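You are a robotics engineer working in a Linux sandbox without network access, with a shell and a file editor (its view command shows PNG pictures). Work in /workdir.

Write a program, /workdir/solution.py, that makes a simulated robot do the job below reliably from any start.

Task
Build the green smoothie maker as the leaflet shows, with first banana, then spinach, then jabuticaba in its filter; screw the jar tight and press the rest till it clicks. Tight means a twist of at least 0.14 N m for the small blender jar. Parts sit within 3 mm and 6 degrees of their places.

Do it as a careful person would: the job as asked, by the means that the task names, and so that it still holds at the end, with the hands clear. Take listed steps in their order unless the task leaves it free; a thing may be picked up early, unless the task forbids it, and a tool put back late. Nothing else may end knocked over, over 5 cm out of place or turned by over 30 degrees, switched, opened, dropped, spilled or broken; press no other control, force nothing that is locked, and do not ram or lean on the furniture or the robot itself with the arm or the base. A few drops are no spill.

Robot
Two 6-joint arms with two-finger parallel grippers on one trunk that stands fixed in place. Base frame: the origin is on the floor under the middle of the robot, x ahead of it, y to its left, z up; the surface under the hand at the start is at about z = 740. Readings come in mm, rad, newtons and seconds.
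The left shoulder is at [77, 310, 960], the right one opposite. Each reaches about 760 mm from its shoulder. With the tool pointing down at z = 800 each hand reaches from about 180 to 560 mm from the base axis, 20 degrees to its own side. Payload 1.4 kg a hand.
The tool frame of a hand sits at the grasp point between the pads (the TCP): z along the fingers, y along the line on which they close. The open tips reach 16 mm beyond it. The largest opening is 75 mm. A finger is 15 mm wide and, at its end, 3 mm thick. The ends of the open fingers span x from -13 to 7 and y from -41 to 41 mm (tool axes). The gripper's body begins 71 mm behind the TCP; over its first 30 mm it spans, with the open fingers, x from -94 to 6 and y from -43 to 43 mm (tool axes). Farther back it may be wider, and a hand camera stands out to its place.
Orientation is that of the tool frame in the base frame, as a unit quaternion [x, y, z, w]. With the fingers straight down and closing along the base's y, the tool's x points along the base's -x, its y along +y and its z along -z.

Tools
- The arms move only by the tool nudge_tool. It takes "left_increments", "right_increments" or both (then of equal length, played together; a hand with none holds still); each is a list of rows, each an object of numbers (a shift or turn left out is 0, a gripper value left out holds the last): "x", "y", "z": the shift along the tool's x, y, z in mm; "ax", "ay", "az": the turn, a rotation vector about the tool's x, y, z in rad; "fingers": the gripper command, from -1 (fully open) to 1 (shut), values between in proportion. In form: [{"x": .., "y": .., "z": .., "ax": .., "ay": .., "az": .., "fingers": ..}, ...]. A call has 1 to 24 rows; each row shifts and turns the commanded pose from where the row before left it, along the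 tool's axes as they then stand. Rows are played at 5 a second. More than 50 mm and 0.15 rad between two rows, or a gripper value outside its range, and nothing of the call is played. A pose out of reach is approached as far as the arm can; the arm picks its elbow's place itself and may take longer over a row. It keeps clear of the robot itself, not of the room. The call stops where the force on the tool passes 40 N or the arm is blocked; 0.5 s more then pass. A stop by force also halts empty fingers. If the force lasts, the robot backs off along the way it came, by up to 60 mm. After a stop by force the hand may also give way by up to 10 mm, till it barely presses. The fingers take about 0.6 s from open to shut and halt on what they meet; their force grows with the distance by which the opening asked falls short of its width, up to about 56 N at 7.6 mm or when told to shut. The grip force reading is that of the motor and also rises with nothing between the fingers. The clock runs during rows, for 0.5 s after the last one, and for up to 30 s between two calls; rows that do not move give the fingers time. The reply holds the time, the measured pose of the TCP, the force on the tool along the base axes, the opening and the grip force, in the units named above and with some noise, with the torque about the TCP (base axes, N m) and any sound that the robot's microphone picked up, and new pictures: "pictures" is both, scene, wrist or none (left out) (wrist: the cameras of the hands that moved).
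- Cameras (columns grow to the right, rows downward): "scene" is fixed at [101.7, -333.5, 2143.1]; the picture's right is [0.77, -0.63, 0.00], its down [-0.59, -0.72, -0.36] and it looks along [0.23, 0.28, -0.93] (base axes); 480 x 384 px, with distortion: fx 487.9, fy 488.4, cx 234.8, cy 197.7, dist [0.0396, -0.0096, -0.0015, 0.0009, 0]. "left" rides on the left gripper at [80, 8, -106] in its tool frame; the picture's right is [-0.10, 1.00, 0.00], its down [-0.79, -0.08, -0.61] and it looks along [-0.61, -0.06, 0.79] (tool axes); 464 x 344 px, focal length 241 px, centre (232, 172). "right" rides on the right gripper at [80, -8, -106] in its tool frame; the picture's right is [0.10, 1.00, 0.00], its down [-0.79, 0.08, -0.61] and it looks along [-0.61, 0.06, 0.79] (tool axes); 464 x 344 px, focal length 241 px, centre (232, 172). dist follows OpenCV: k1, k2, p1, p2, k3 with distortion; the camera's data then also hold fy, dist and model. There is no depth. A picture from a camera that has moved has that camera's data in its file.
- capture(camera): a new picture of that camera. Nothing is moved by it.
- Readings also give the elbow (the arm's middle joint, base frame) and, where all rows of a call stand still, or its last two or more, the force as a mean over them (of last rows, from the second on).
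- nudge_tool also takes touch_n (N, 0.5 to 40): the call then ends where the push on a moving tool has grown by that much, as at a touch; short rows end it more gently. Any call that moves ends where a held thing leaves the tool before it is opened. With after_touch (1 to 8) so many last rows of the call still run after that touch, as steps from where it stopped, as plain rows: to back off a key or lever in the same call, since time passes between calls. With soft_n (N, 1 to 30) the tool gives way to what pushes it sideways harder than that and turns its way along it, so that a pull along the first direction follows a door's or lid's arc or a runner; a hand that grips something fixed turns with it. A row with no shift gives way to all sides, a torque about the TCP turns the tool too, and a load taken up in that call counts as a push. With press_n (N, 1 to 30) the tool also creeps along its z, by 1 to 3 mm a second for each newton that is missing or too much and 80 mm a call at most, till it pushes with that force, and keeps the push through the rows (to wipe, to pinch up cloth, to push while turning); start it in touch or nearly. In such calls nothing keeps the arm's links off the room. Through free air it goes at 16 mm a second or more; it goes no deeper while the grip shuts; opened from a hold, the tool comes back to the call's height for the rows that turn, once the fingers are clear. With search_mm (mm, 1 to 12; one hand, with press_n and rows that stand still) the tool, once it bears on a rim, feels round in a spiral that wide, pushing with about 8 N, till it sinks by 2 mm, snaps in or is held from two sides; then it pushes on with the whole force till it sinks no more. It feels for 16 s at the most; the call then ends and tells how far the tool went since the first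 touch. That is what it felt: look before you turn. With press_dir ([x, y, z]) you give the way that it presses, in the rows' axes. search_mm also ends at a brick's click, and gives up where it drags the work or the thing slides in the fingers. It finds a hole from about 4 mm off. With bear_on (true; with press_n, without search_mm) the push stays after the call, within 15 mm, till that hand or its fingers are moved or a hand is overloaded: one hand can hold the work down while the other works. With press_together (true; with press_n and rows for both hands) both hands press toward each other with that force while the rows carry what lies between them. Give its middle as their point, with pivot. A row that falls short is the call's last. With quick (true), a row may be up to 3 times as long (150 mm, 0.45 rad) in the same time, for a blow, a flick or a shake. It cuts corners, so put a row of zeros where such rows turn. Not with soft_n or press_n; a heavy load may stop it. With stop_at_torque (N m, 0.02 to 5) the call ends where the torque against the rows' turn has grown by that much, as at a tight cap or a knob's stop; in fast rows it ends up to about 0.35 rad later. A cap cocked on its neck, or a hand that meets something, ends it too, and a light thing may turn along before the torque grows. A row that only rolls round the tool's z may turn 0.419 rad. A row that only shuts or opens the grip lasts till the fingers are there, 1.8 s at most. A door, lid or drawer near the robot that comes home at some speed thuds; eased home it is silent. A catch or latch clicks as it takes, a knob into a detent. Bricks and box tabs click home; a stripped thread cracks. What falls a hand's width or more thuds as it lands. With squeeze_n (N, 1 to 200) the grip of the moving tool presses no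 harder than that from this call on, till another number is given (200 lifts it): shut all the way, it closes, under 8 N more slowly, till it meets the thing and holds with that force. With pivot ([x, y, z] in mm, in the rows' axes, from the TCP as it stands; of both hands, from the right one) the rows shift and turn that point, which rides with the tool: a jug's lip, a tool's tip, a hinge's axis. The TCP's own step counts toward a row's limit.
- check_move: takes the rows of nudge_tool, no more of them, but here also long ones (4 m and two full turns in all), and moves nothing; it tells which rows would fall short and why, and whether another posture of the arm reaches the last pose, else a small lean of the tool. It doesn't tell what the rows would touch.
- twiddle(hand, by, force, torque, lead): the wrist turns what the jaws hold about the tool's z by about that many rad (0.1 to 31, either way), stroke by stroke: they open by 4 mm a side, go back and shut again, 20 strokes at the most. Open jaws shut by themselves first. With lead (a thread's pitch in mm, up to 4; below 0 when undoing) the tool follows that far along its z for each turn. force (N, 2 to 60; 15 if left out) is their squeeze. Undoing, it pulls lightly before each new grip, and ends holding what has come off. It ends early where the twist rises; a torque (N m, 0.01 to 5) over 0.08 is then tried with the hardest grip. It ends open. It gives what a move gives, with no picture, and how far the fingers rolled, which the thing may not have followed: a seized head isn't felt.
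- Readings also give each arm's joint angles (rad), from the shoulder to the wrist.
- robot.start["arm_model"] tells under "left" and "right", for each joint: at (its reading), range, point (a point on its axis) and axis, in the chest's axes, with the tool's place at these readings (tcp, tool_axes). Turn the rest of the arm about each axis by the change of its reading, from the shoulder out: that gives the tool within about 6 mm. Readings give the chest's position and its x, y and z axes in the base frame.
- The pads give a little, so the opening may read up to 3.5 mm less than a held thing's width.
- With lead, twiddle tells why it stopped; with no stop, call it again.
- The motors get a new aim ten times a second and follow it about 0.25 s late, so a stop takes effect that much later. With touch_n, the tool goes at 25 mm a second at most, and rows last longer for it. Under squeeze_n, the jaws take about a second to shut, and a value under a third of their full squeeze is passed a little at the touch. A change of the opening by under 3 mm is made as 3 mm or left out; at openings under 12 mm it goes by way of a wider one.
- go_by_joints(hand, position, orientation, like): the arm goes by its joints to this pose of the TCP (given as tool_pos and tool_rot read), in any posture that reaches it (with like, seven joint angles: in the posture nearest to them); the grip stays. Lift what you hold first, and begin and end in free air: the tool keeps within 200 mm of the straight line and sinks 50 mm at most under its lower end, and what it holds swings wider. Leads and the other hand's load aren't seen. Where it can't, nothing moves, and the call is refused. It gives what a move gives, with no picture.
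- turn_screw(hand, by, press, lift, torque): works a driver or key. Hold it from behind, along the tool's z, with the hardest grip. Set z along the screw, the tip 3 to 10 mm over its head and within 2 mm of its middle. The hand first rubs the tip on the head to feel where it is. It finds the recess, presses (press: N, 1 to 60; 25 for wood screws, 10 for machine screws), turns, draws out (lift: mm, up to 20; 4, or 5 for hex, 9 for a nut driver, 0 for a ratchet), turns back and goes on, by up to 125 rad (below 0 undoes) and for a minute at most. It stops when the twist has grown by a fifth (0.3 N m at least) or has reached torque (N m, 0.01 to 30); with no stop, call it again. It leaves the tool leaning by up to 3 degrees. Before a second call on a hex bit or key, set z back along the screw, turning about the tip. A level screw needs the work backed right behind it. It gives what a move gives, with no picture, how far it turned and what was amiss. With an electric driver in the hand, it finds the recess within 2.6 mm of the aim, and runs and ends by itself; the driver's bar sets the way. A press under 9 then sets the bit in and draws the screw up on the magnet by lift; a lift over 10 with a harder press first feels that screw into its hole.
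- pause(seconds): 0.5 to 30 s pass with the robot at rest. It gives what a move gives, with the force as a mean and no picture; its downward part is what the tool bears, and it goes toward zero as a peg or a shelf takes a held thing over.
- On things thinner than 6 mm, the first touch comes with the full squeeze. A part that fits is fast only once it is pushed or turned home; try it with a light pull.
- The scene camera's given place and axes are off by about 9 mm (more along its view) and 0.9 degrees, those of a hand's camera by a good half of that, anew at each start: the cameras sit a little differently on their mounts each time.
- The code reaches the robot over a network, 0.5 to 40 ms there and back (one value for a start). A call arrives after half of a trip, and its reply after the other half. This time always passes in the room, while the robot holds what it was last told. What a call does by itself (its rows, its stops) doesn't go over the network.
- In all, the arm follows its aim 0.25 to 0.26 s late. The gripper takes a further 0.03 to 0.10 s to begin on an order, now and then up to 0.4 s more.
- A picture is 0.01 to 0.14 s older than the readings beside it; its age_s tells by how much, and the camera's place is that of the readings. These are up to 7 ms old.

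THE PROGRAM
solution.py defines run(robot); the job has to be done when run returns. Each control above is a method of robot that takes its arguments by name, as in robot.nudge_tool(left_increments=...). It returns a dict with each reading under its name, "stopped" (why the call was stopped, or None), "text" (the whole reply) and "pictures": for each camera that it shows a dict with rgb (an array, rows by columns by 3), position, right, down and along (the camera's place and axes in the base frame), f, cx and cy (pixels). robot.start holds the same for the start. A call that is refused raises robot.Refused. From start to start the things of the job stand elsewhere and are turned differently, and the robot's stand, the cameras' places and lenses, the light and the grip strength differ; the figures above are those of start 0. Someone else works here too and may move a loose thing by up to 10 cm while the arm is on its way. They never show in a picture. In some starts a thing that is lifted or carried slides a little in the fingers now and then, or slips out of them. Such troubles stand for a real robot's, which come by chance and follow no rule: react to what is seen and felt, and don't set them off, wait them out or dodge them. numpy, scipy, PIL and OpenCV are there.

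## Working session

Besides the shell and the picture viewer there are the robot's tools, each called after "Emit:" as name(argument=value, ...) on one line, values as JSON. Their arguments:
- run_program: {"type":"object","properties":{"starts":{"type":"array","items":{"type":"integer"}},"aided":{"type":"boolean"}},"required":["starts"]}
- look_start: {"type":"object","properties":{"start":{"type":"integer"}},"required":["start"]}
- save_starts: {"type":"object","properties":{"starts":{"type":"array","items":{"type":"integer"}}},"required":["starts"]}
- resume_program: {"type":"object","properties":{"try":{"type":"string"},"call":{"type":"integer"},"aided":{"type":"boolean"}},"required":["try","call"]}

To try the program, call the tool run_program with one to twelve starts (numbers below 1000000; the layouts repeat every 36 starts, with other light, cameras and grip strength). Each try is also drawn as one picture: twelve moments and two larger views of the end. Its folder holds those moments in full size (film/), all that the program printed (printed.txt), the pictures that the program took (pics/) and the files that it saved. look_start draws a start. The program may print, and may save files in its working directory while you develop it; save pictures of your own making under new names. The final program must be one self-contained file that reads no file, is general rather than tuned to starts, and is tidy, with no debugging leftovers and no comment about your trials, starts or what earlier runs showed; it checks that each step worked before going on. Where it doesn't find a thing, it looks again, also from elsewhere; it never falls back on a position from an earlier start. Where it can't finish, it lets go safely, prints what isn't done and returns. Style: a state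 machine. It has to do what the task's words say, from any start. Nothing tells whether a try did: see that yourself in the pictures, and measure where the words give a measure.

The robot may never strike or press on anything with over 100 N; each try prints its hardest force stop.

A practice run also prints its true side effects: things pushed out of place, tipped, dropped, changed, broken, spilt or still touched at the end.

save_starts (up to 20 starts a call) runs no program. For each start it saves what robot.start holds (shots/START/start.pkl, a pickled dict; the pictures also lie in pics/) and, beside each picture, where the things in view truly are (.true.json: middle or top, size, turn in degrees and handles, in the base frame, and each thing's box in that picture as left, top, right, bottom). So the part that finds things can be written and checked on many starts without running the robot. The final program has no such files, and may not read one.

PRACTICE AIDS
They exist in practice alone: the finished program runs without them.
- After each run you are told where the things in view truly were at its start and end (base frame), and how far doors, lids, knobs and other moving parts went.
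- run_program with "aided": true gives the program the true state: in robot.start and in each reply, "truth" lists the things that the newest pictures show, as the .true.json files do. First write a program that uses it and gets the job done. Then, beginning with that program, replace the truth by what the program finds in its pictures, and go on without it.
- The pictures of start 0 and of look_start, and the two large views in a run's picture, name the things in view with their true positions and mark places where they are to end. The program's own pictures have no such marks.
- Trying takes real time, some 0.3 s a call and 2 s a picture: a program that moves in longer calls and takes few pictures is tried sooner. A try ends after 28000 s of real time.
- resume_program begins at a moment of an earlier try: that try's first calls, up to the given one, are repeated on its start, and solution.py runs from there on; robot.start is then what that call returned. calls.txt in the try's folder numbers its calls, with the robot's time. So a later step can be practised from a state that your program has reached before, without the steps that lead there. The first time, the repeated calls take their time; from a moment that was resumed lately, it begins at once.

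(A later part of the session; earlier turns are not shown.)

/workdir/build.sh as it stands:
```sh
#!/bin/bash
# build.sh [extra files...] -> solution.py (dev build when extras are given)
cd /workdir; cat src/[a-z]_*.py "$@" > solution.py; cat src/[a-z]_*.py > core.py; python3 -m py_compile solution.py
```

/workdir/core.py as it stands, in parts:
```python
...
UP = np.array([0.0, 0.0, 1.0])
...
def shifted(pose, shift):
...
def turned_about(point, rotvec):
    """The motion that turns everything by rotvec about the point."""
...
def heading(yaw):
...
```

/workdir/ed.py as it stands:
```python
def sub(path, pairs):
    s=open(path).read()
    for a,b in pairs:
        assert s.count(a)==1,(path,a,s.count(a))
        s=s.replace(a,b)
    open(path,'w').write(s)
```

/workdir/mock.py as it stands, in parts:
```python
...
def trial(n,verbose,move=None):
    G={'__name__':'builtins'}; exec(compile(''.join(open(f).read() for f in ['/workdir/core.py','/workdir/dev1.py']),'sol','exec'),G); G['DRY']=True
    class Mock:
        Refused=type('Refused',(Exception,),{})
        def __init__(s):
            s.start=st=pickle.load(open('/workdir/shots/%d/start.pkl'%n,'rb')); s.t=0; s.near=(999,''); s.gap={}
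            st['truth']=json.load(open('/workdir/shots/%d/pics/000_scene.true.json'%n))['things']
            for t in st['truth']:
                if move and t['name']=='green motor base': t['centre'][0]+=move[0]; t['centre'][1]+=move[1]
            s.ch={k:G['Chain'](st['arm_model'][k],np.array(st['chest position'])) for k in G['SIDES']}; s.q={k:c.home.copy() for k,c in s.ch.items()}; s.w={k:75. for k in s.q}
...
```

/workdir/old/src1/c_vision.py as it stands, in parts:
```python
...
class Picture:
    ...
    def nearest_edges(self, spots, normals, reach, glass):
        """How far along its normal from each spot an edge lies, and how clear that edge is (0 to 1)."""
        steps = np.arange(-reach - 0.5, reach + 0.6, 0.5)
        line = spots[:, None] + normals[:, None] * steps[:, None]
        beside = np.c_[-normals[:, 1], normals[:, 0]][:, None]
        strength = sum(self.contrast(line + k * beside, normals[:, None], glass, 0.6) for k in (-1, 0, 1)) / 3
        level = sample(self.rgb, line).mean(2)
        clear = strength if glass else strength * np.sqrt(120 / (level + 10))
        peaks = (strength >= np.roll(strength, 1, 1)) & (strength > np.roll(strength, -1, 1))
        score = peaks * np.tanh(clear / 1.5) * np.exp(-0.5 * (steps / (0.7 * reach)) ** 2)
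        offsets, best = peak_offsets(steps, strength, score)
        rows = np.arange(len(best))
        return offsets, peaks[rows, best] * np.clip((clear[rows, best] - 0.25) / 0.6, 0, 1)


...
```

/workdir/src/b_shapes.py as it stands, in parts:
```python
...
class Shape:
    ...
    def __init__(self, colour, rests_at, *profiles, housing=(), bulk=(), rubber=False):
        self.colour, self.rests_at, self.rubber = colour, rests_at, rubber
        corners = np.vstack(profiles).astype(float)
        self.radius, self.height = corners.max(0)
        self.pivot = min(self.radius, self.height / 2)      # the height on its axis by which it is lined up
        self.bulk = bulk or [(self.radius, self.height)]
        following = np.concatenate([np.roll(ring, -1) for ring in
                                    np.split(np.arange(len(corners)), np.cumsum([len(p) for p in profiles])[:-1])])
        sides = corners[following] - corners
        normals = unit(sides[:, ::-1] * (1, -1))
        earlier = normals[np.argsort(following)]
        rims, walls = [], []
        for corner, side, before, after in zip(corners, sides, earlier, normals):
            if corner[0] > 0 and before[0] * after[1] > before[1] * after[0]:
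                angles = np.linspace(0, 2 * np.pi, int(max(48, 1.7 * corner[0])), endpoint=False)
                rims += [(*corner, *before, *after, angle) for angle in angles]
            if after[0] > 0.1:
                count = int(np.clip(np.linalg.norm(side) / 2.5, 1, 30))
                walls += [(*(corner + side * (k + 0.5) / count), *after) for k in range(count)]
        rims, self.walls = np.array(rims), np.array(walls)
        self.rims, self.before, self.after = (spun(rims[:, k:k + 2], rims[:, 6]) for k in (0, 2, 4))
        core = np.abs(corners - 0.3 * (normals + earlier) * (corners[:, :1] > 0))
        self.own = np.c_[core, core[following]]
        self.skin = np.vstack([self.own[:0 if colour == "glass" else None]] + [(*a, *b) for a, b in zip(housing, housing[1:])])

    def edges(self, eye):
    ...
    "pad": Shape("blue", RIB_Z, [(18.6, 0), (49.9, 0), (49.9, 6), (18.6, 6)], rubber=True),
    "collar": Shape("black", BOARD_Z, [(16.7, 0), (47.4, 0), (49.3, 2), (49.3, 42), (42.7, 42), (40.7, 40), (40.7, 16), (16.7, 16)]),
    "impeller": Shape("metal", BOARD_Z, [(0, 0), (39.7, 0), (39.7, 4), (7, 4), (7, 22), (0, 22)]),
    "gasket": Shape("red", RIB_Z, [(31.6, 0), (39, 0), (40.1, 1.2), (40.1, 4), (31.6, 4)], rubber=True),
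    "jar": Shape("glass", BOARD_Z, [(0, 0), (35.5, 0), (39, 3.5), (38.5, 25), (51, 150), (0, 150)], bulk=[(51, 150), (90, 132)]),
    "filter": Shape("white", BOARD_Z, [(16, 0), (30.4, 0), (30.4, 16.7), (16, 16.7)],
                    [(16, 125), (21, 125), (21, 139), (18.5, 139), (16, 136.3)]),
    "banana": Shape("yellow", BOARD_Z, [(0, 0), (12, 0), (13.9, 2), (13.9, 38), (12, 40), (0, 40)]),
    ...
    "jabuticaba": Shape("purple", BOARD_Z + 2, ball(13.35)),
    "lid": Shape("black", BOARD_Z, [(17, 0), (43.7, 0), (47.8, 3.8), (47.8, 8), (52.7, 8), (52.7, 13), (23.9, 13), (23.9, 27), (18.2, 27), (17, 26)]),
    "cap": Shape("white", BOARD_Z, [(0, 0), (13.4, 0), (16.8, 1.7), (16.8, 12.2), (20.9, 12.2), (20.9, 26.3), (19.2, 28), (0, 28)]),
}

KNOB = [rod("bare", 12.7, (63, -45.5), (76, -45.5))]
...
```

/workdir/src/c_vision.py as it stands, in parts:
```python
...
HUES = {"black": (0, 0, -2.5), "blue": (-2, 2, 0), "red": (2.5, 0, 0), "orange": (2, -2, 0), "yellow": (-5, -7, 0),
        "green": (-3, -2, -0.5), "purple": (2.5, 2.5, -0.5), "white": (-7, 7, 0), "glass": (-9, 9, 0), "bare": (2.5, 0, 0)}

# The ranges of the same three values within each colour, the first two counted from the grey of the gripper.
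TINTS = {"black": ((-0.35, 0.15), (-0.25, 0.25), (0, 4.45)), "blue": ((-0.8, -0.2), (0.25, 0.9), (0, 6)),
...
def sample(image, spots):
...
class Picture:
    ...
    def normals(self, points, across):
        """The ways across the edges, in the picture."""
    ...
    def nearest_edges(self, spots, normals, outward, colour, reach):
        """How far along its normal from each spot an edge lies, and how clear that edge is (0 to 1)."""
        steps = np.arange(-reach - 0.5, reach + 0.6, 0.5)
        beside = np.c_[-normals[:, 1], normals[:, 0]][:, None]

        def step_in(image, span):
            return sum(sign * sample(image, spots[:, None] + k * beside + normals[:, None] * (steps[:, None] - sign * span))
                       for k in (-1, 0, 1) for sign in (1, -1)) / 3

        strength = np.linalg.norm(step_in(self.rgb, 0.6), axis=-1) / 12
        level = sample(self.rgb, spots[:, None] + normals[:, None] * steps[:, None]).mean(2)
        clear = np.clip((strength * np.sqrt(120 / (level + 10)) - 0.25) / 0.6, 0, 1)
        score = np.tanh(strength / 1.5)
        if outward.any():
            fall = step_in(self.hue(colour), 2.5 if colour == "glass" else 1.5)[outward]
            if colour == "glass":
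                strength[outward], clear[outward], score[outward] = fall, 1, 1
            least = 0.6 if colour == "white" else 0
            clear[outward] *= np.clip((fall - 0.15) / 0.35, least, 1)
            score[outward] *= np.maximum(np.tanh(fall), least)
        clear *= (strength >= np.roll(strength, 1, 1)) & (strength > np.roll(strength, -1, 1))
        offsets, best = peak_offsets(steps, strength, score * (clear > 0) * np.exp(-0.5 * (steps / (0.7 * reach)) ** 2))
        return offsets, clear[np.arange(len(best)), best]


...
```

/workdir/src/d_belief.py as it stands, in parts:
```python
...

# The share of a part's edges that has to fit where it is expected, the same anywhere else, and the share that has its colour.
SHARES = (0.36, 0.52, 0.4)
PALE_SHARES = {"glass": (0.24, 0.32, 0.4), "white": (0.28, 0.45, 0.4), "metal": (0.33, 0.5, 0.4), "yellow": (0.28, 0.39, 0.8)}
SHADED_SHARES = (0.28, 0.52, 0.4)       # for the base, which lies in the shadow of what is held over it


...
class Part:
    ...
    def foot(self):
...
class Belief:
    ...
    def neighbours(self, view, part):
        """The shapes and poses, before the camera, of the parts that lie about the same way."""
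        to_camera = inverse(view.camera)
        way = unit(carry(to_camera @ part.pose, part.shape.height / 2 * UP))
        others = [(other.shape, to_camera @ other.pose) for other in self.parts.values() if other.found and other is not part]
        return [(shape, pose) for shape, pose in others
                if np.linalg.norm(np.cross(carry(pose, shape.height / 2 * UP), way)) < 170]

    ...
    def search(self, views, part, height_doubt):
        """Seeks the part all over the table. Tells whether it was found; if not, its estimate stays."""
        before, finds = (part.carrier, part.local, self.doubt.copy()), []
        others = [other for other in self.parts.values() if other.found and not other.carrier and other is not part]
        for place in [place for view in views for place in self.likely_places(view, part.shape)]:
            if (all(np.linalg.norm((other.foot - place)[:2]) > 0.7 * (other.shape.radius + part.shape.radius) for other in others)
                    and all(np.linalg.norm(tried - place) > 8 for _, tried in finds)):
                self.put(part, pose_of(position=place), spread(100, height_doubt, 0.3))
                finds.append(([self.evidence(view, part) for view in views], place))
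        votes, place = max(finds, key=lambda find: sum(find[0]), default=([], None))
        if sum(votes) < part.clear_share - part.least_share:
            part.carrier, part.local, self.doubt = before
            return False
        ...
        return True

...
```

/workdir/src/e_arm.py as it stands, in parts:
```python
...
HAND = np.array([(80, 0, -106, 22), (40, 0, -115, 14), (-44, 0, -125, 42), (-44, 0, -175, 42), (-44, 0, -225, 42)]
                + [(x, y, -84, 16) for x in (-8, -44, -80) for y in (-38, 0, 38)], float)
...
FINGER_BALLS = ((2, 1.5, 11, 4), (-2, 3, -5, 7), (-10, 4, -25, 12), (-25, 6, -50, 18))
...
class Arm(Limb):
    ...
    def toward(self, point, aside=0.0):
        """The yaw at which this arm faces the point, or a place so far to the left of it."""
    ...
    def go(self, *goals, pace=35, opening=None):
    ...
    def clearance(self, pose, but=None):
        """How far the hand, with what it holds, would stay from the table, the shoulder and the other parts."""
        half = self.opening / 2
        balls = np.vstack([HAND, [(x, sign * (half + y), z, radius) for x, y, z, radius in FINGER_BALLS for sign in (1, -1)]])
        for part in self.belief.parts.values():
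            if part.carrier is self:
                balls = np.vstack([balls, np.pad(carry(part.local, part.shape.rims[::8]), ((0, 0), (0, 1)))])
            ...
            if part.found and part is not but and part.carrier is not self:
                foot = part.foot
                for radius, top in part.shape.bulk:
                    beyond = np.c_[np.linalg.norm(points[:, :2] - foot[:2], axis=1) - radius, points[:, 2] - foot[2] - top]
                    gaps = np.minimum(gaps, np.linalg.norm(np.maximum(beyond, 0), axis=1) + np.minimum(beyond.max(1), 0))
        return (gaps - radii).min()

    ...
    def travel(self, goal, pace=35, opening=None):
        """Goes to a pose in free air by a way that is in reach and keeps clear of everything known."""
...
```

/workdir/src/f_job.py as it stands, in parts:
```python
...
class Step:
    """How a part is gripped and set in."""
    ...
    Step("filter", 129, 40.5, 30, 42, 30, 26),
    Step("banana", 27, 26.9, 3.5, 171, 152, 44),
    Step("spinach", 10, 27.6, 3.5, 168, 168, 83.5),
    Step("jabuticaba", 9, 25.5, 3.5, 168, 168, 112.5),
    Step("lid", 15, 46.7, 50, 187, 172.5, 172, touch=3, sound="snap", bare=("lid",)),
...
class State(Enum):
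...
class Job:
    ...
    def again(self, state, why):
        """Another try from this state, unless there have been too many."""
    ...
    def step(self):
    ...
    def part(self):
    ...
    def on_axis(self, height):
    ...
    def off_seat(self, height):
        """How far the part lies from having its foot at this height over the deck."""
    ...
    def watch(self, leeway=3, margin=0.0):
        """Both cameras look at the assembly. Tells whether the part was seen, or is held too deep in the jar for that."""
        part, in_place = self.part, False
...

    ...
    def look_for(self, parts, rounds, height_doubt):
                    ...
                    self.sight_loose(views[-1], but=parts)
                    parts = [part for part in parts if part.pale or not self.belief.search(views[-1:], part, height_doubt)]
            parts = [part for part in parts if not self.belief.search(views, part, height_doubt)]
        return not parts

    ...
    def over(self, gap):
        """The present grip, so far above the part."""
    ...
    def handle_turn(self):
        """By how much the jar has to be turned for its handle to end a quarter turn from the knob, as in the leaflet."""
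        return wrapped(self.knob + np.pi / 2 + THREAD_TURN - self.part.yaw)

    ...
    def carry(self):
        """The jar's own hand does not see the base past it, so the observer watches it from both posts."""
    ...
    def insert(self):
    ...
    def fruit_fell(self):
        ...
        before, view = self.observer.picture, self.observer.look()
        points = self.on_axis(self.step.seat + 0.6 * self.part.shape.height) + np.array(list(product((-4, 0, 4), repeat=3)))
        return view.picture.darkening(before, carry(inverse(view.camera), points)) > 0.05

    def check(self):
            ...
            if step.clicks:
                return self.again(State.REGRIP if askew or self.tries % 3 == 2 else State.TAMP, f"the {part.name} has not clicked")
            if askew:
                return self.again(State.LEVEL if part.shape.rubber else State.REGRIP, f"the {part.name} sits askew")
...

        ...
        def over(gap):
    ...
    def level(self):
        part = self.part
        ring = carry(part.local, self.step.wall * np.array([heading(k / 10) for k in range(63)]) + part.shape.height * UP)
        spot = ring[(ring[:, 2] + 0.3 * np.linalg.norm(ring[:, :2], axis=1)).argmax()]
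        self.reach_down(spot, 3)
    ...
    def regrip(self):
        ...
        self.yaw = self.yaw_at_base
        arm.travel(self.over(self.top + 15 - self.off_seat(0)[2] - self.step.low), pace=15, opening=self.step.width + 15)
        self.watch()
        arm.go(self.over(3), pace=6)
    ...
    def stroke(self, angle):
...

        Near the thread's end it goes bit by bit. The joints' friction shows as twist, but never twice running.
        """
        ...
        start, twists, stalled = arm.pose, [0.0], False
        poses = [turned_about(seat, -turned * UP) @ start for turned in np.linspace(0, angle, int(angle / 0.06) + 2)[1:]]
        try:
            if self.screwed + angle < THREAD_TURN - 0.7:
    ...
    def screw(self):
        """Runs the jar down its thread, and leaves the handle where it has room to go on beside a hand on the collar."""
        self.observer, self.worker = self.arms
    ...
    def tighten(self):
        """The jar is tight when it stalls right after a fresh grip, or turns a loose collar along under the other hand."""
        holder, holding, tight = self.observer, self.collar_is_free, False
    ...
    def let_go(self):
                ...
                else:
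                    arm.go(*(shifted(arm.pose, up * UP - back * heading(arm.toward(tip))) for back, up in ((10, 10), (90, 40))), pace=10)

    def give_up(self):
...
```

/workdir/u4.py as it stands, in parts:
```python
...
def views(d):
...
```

```bash
cd /workdir && cat > /tmp/tidy.py <<'E'
import sys; sys.path.insert(0,'/workdir')
from ed import sub
sub('src/b_shapes.py',[
('''        self.skin = np.vstack([self.own[:0 if colour == "glass" else None]] + [(*a, *b) for a, b in zip(housing, housing[1:])])
''','''        opaque = self.own[:0] if colour == "glass" else self.own
        self.skin = np.vstack([opaque] + [(*a, *b) for a, b in zip(housing, housing[1:])])
'''),
('''(49.3, 42), (42.7, 42), (40.7, 40), (40.7, 16), (16.7, 16)]),
''','''(49.3, 42), (42.7, 42), (40.7, 40),
                                       (40.7, 16), (16.7, 16)]),
'''),
('''(51, 150), (0, 150)], bulk=[(51, 150), (90, 132)]),
''','''(51, 150), (0, 150)],
                 bulk=[(51, 150), (90, 132)]),
'''),
('''(52.7, 8), (52.7, 13), (23.9, 13), (23.9, 27), (18.2, 27), (17, 26)]),
''','''(52.7, 8), (52.7, 13), (23.9, 13),
                                    (23.9, 27), (18.2, 27), (17, 26)]),
'''),
('''(20.9, 12.2), (20.9, 26.3), (19.2, 28), (0, 28)]),
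''','''(20.9, 12.2), (20.9, 26.3),
                                    (19.2, 28), (0, 28)]),
'''),
])
sub('src/c_vision.py',[
('''        "green": (-3, -2, -0.5), "purple": (2.5, 2.5, -0.5), "white": (-7, 7, 0), "glass": (-9, 9, 0), "bare": (2.5, 0, 0)}
''','''        "green": (-3, -2, -0.5), "purple": (2.5, 2.5, -0.5), "white": (-7, 7, 0), "glass": (-9, 9, 0),
        "bare": (2.5, 0, 0)}
'''),
('''        def step_in(image, span):
            return sum(sign * sample(image, spots[:, None] + k * beside + normals[:, None] * (steps[:, None] - sign * span))
                       for k in (-1, 0, 1) for sign in (1, -1)) / 3
''','''        def step_in(image, span):
            return sum(sign * sample(image, line + k * beside - sign * span * normals[:, None])
                       for k in (-1, 0, 1) for sign in (1, -1)) / 3
'''),
('''        beside = np.c_[-normals[:, 1], normals[:, 0]][:, None]
''','''        line = spots[:, None] + normals[:, None] * steps[:, None]
        beside = np.c_[-normals[:, 1], normals[:, 0]][:, None]
'''),
('''        level = sample(self.rgb, spots[:, None] + normals[:, None] * steps[:, None]).mean(2)
''','''        level = sample(self.rgb, line).mean(2)
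'''),
])
sub('src/d_belief.py',[
('''# The share of a part's edges that has to fit where it is expected, the same anywhere else, and the share that has its colour.
''','''# The share of a part's edges that has to fit where it is expected, the share that has to fit anywhere else,
# and the share that has to have its colour.
'''),
('''"metal": (0.33, 0.5, 0.4), "yellow": (0.28, 0.39, 0.8)}
''','''"metal": (0.33, 0.5, 0.4),
               "yellow": (0.28, 0.39, 0.8)}
'''),
('''        others = [(other.shape, to_camera @ other.pose) for other in self.parts.values() if other.found and other is not part]
''','''        others = [(other.shape, to_camera @ other.pose)
                  for other in self.parts.values() if other.found and other is not part]
'''),
('''            if (all(np.linalg.norm((other.foot - place)[:2]) > 0.7 * (other.shape.radius + part.shape.radius) for other in others)
                    and all(np.linalg.norm(tried - place) > 8 for _, tried in finds)):
''','''            free = all(np.linalg.norm((other.foot - place)[:2]) > 0.7 * (other.shape.radius + part.shape.radius)
                       for other in others)
            if free and all(np.linalg.norm(tried - place) > 8 for _, tried in finds):
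'''),
])
sub('src/e_arm.py',[
('''        half = self.opening / 2
        balls = np.vstack([HAND, [(x, sign * (half + y), z, radius) for x, y, z, radius in FINGER_BALLS for sign in (1, -1)]])
''','''        half = self.opening / 2
        fingers = [(x, sign * (half + y), z, radius) for x, y, z, radius in FINGER_BALLS for sign in (1, -1)]
        balls = np.vstack([HAND, fingers])
'''),
('''                foot = part.foot
                for radius, top in part.shape.bulk:
                    beyond = np.c_[np.linalg.norm(points[:, :2] - foot[:2], axis=1) - radius, points[:, 2] - foot[2] - top]
                    gaps = np.minimum(gaps, np.linalg.norm(np.maximum(beyond, 0), axis=1) + np.minimum(beyond.max(1), 0))
''','''                ways = points - part.foot
                for radius, top in part.shape.bulk:
                    beyond = np.c_[np.linalg.norm(ways[:, :2], axis=1) - radius, ways[:, 2] - top]
                    outside, inside = np.linalg.norm(np.maximum(beyond, 0), axis=1), np.minimum(beyond.max(1), 0)
                    gaps = np.minimum(gaps, outside + inside)
'''),
])
sub('src/f_job.py',[
('''"""Both cameras look at the assembly. Tells whether the part was seen, or is held too deep in the jar for that."""''',
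 '''"""Both cameras look at the assembly. Tells whether the part was seen, or is held too deep to be seen."""'''),
('''                    parts = [part for part in parts if part.pale or not self.belief.search(views[-1:], part, height_doubt)]
''','''                    parts = [part for part in parts
                             if part.pale or not self.belief.search(views[-1:], part, height_doubt)]
'''),
('''        points = self.on_axis(self.step.seat + 0.6 * self.part.shape.height) + np.array(list(product((-4, 0, 4), repeat=3)))
''','''        middle = self.on_axis(self.step.seat + 0.6 * self.part.shape.height)
        points = middle + np.array(list(product((-4, 0, 4), repeat=3)))
'''),
('''                return self.again(State.REGRIP if askew or self.tries % 3 == 2 else State.TAMP, f"the {part.name} has not clicked")
''','''                remedy = State.REGRIP if askew or self.tries % 3 == 2 else State.TAMP
                return self.again(remedy, f"the {part.name} has not clicked")
'''),
('''        ring = carry(part.local, self.step.wall * np.array([heading(k / 10) for k in range(63)]) + part.shape.height * UP)
''','''        circle = np.array([heading(angle) for angle in np.arange(0, 2 * np.pi, 0.1)])
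        ring = carry(part.local, self.step.wall * circle + part.shape.height * UP)
'''),
('''        arm.travel(self.over(self.top + 15 - self.off_seat(0)[2] - self.step.low), pace=15, opening=self.step.width + 15)
''','''        gap = self.top + 15 - self.off_seat(0)[2] - self.step.low
        arm.travel(self.over(gap), pace=15, opening=self.step.width + 15)
'''),
('''        poses = [turned_about(seat, -turned * UP) @ start for turned in np.linspace(0, angle, int(angle / 0.06) + 2)[1:]]
''','''        turns = np.linspace(0, angle, int(angle / 0.06) + 2)[1:]
        poses = [turned_about(seat, -turned * UP) @ start for turned in turns]
'''),
('''Near the thread's end it goes bit by bit. The joints' friction shows as twist, but never twice running.''',
 '''Near the thread's end it goes bit by bit. A stall has to last, since the joints' friction shows as twist too.'''),
('''"""Runs the jar down its thread, and leaves the handle where it has room to go on beside a hand on the collar."""''',
 '''"""Runs the jar down its thread, and leaves its handle room to go on beside a hand on the collar."""'''),
('''"""The jar is tight when it stalls right after a fresh grip, or turns a loose collar along under the other hand."""''',
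 '''"""The jar is tight when it stalls right after a fresh grip, or drags a loose collar from the other hand."""'''),
('''                    arm.go(*(shifted(arm.pose, up * UP - back * heading(arm.toward(tip))) for back, up in ((10, 10), (90, 40))), pace=10)
''','''                    back = -heading(arm.toward(tip))
                    arm.go(shifted(arm.pose, 10 * back + 10 * UP), shifted(arm.pose, 90 * back + 40 * UP), pace=10)
'''),
('Step("banana", 27, 26.9, 3.5,','Step("banana", 27, 27.2, 2,'),
('Step("spinach", 10, 27.6, 3.5,','Step("spinach", 10, 27.8, 2.5,'),
('Step("jabuticaba", 9, 25.5, 3.5,','Step("jabuticaba", 9, 25.7, 2.5,'),
])
E
python3 /tmp/tidy.py && awk 'length>120 {print FILENAME": "FNR": "length}' src/*.py; ./build.sh dev1.py && (timeout 500 python3 mock.py 1 2 2>&1 | tail -8 | cut -c1-200)
```

```text
src/f_job.py: 297: 121
1 [549.  55.] 24 24 26 28 26 54/0.10 50 54/0.25 24 24 44 52 | t801 calls 626 looks 231 arms 145 CARRY pad {}
2 [547.  70.] 24 24 24 26 24 58/0.17 52 54 24 24 42 52 | t802 calls 627 looks 231 arms 145 CARRY pad {}
```

```bash
cd /workdir && sed -n 297p src/f_job.py && python3 - <<'E'
from ed import sub
sub('src/f_job.py',[('"""By how much the jar has to be turned for its handle to end a quarter turn from the knob, as in the leaflet."""','"""The turn that the jar needs for its handle to end a quarter turn from the knob, as in the leaflet."""')])
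E
awk 'length>120 {print FILENAME": "FNR": "length}' src/*.py; ./build.sh && mkdir -p old/v64 && cp src/*.py old/v64/ && cp solution.py old/v64/solution_final.py && python3 -m pyflakes solution.py 2>/dev/null; grep -n "truth\|open(\|pickle" solution.py
```

```text
        """By how much the jar has to be turned for its handle to end a quarter turn from the knob, as in the leaflet."""
```

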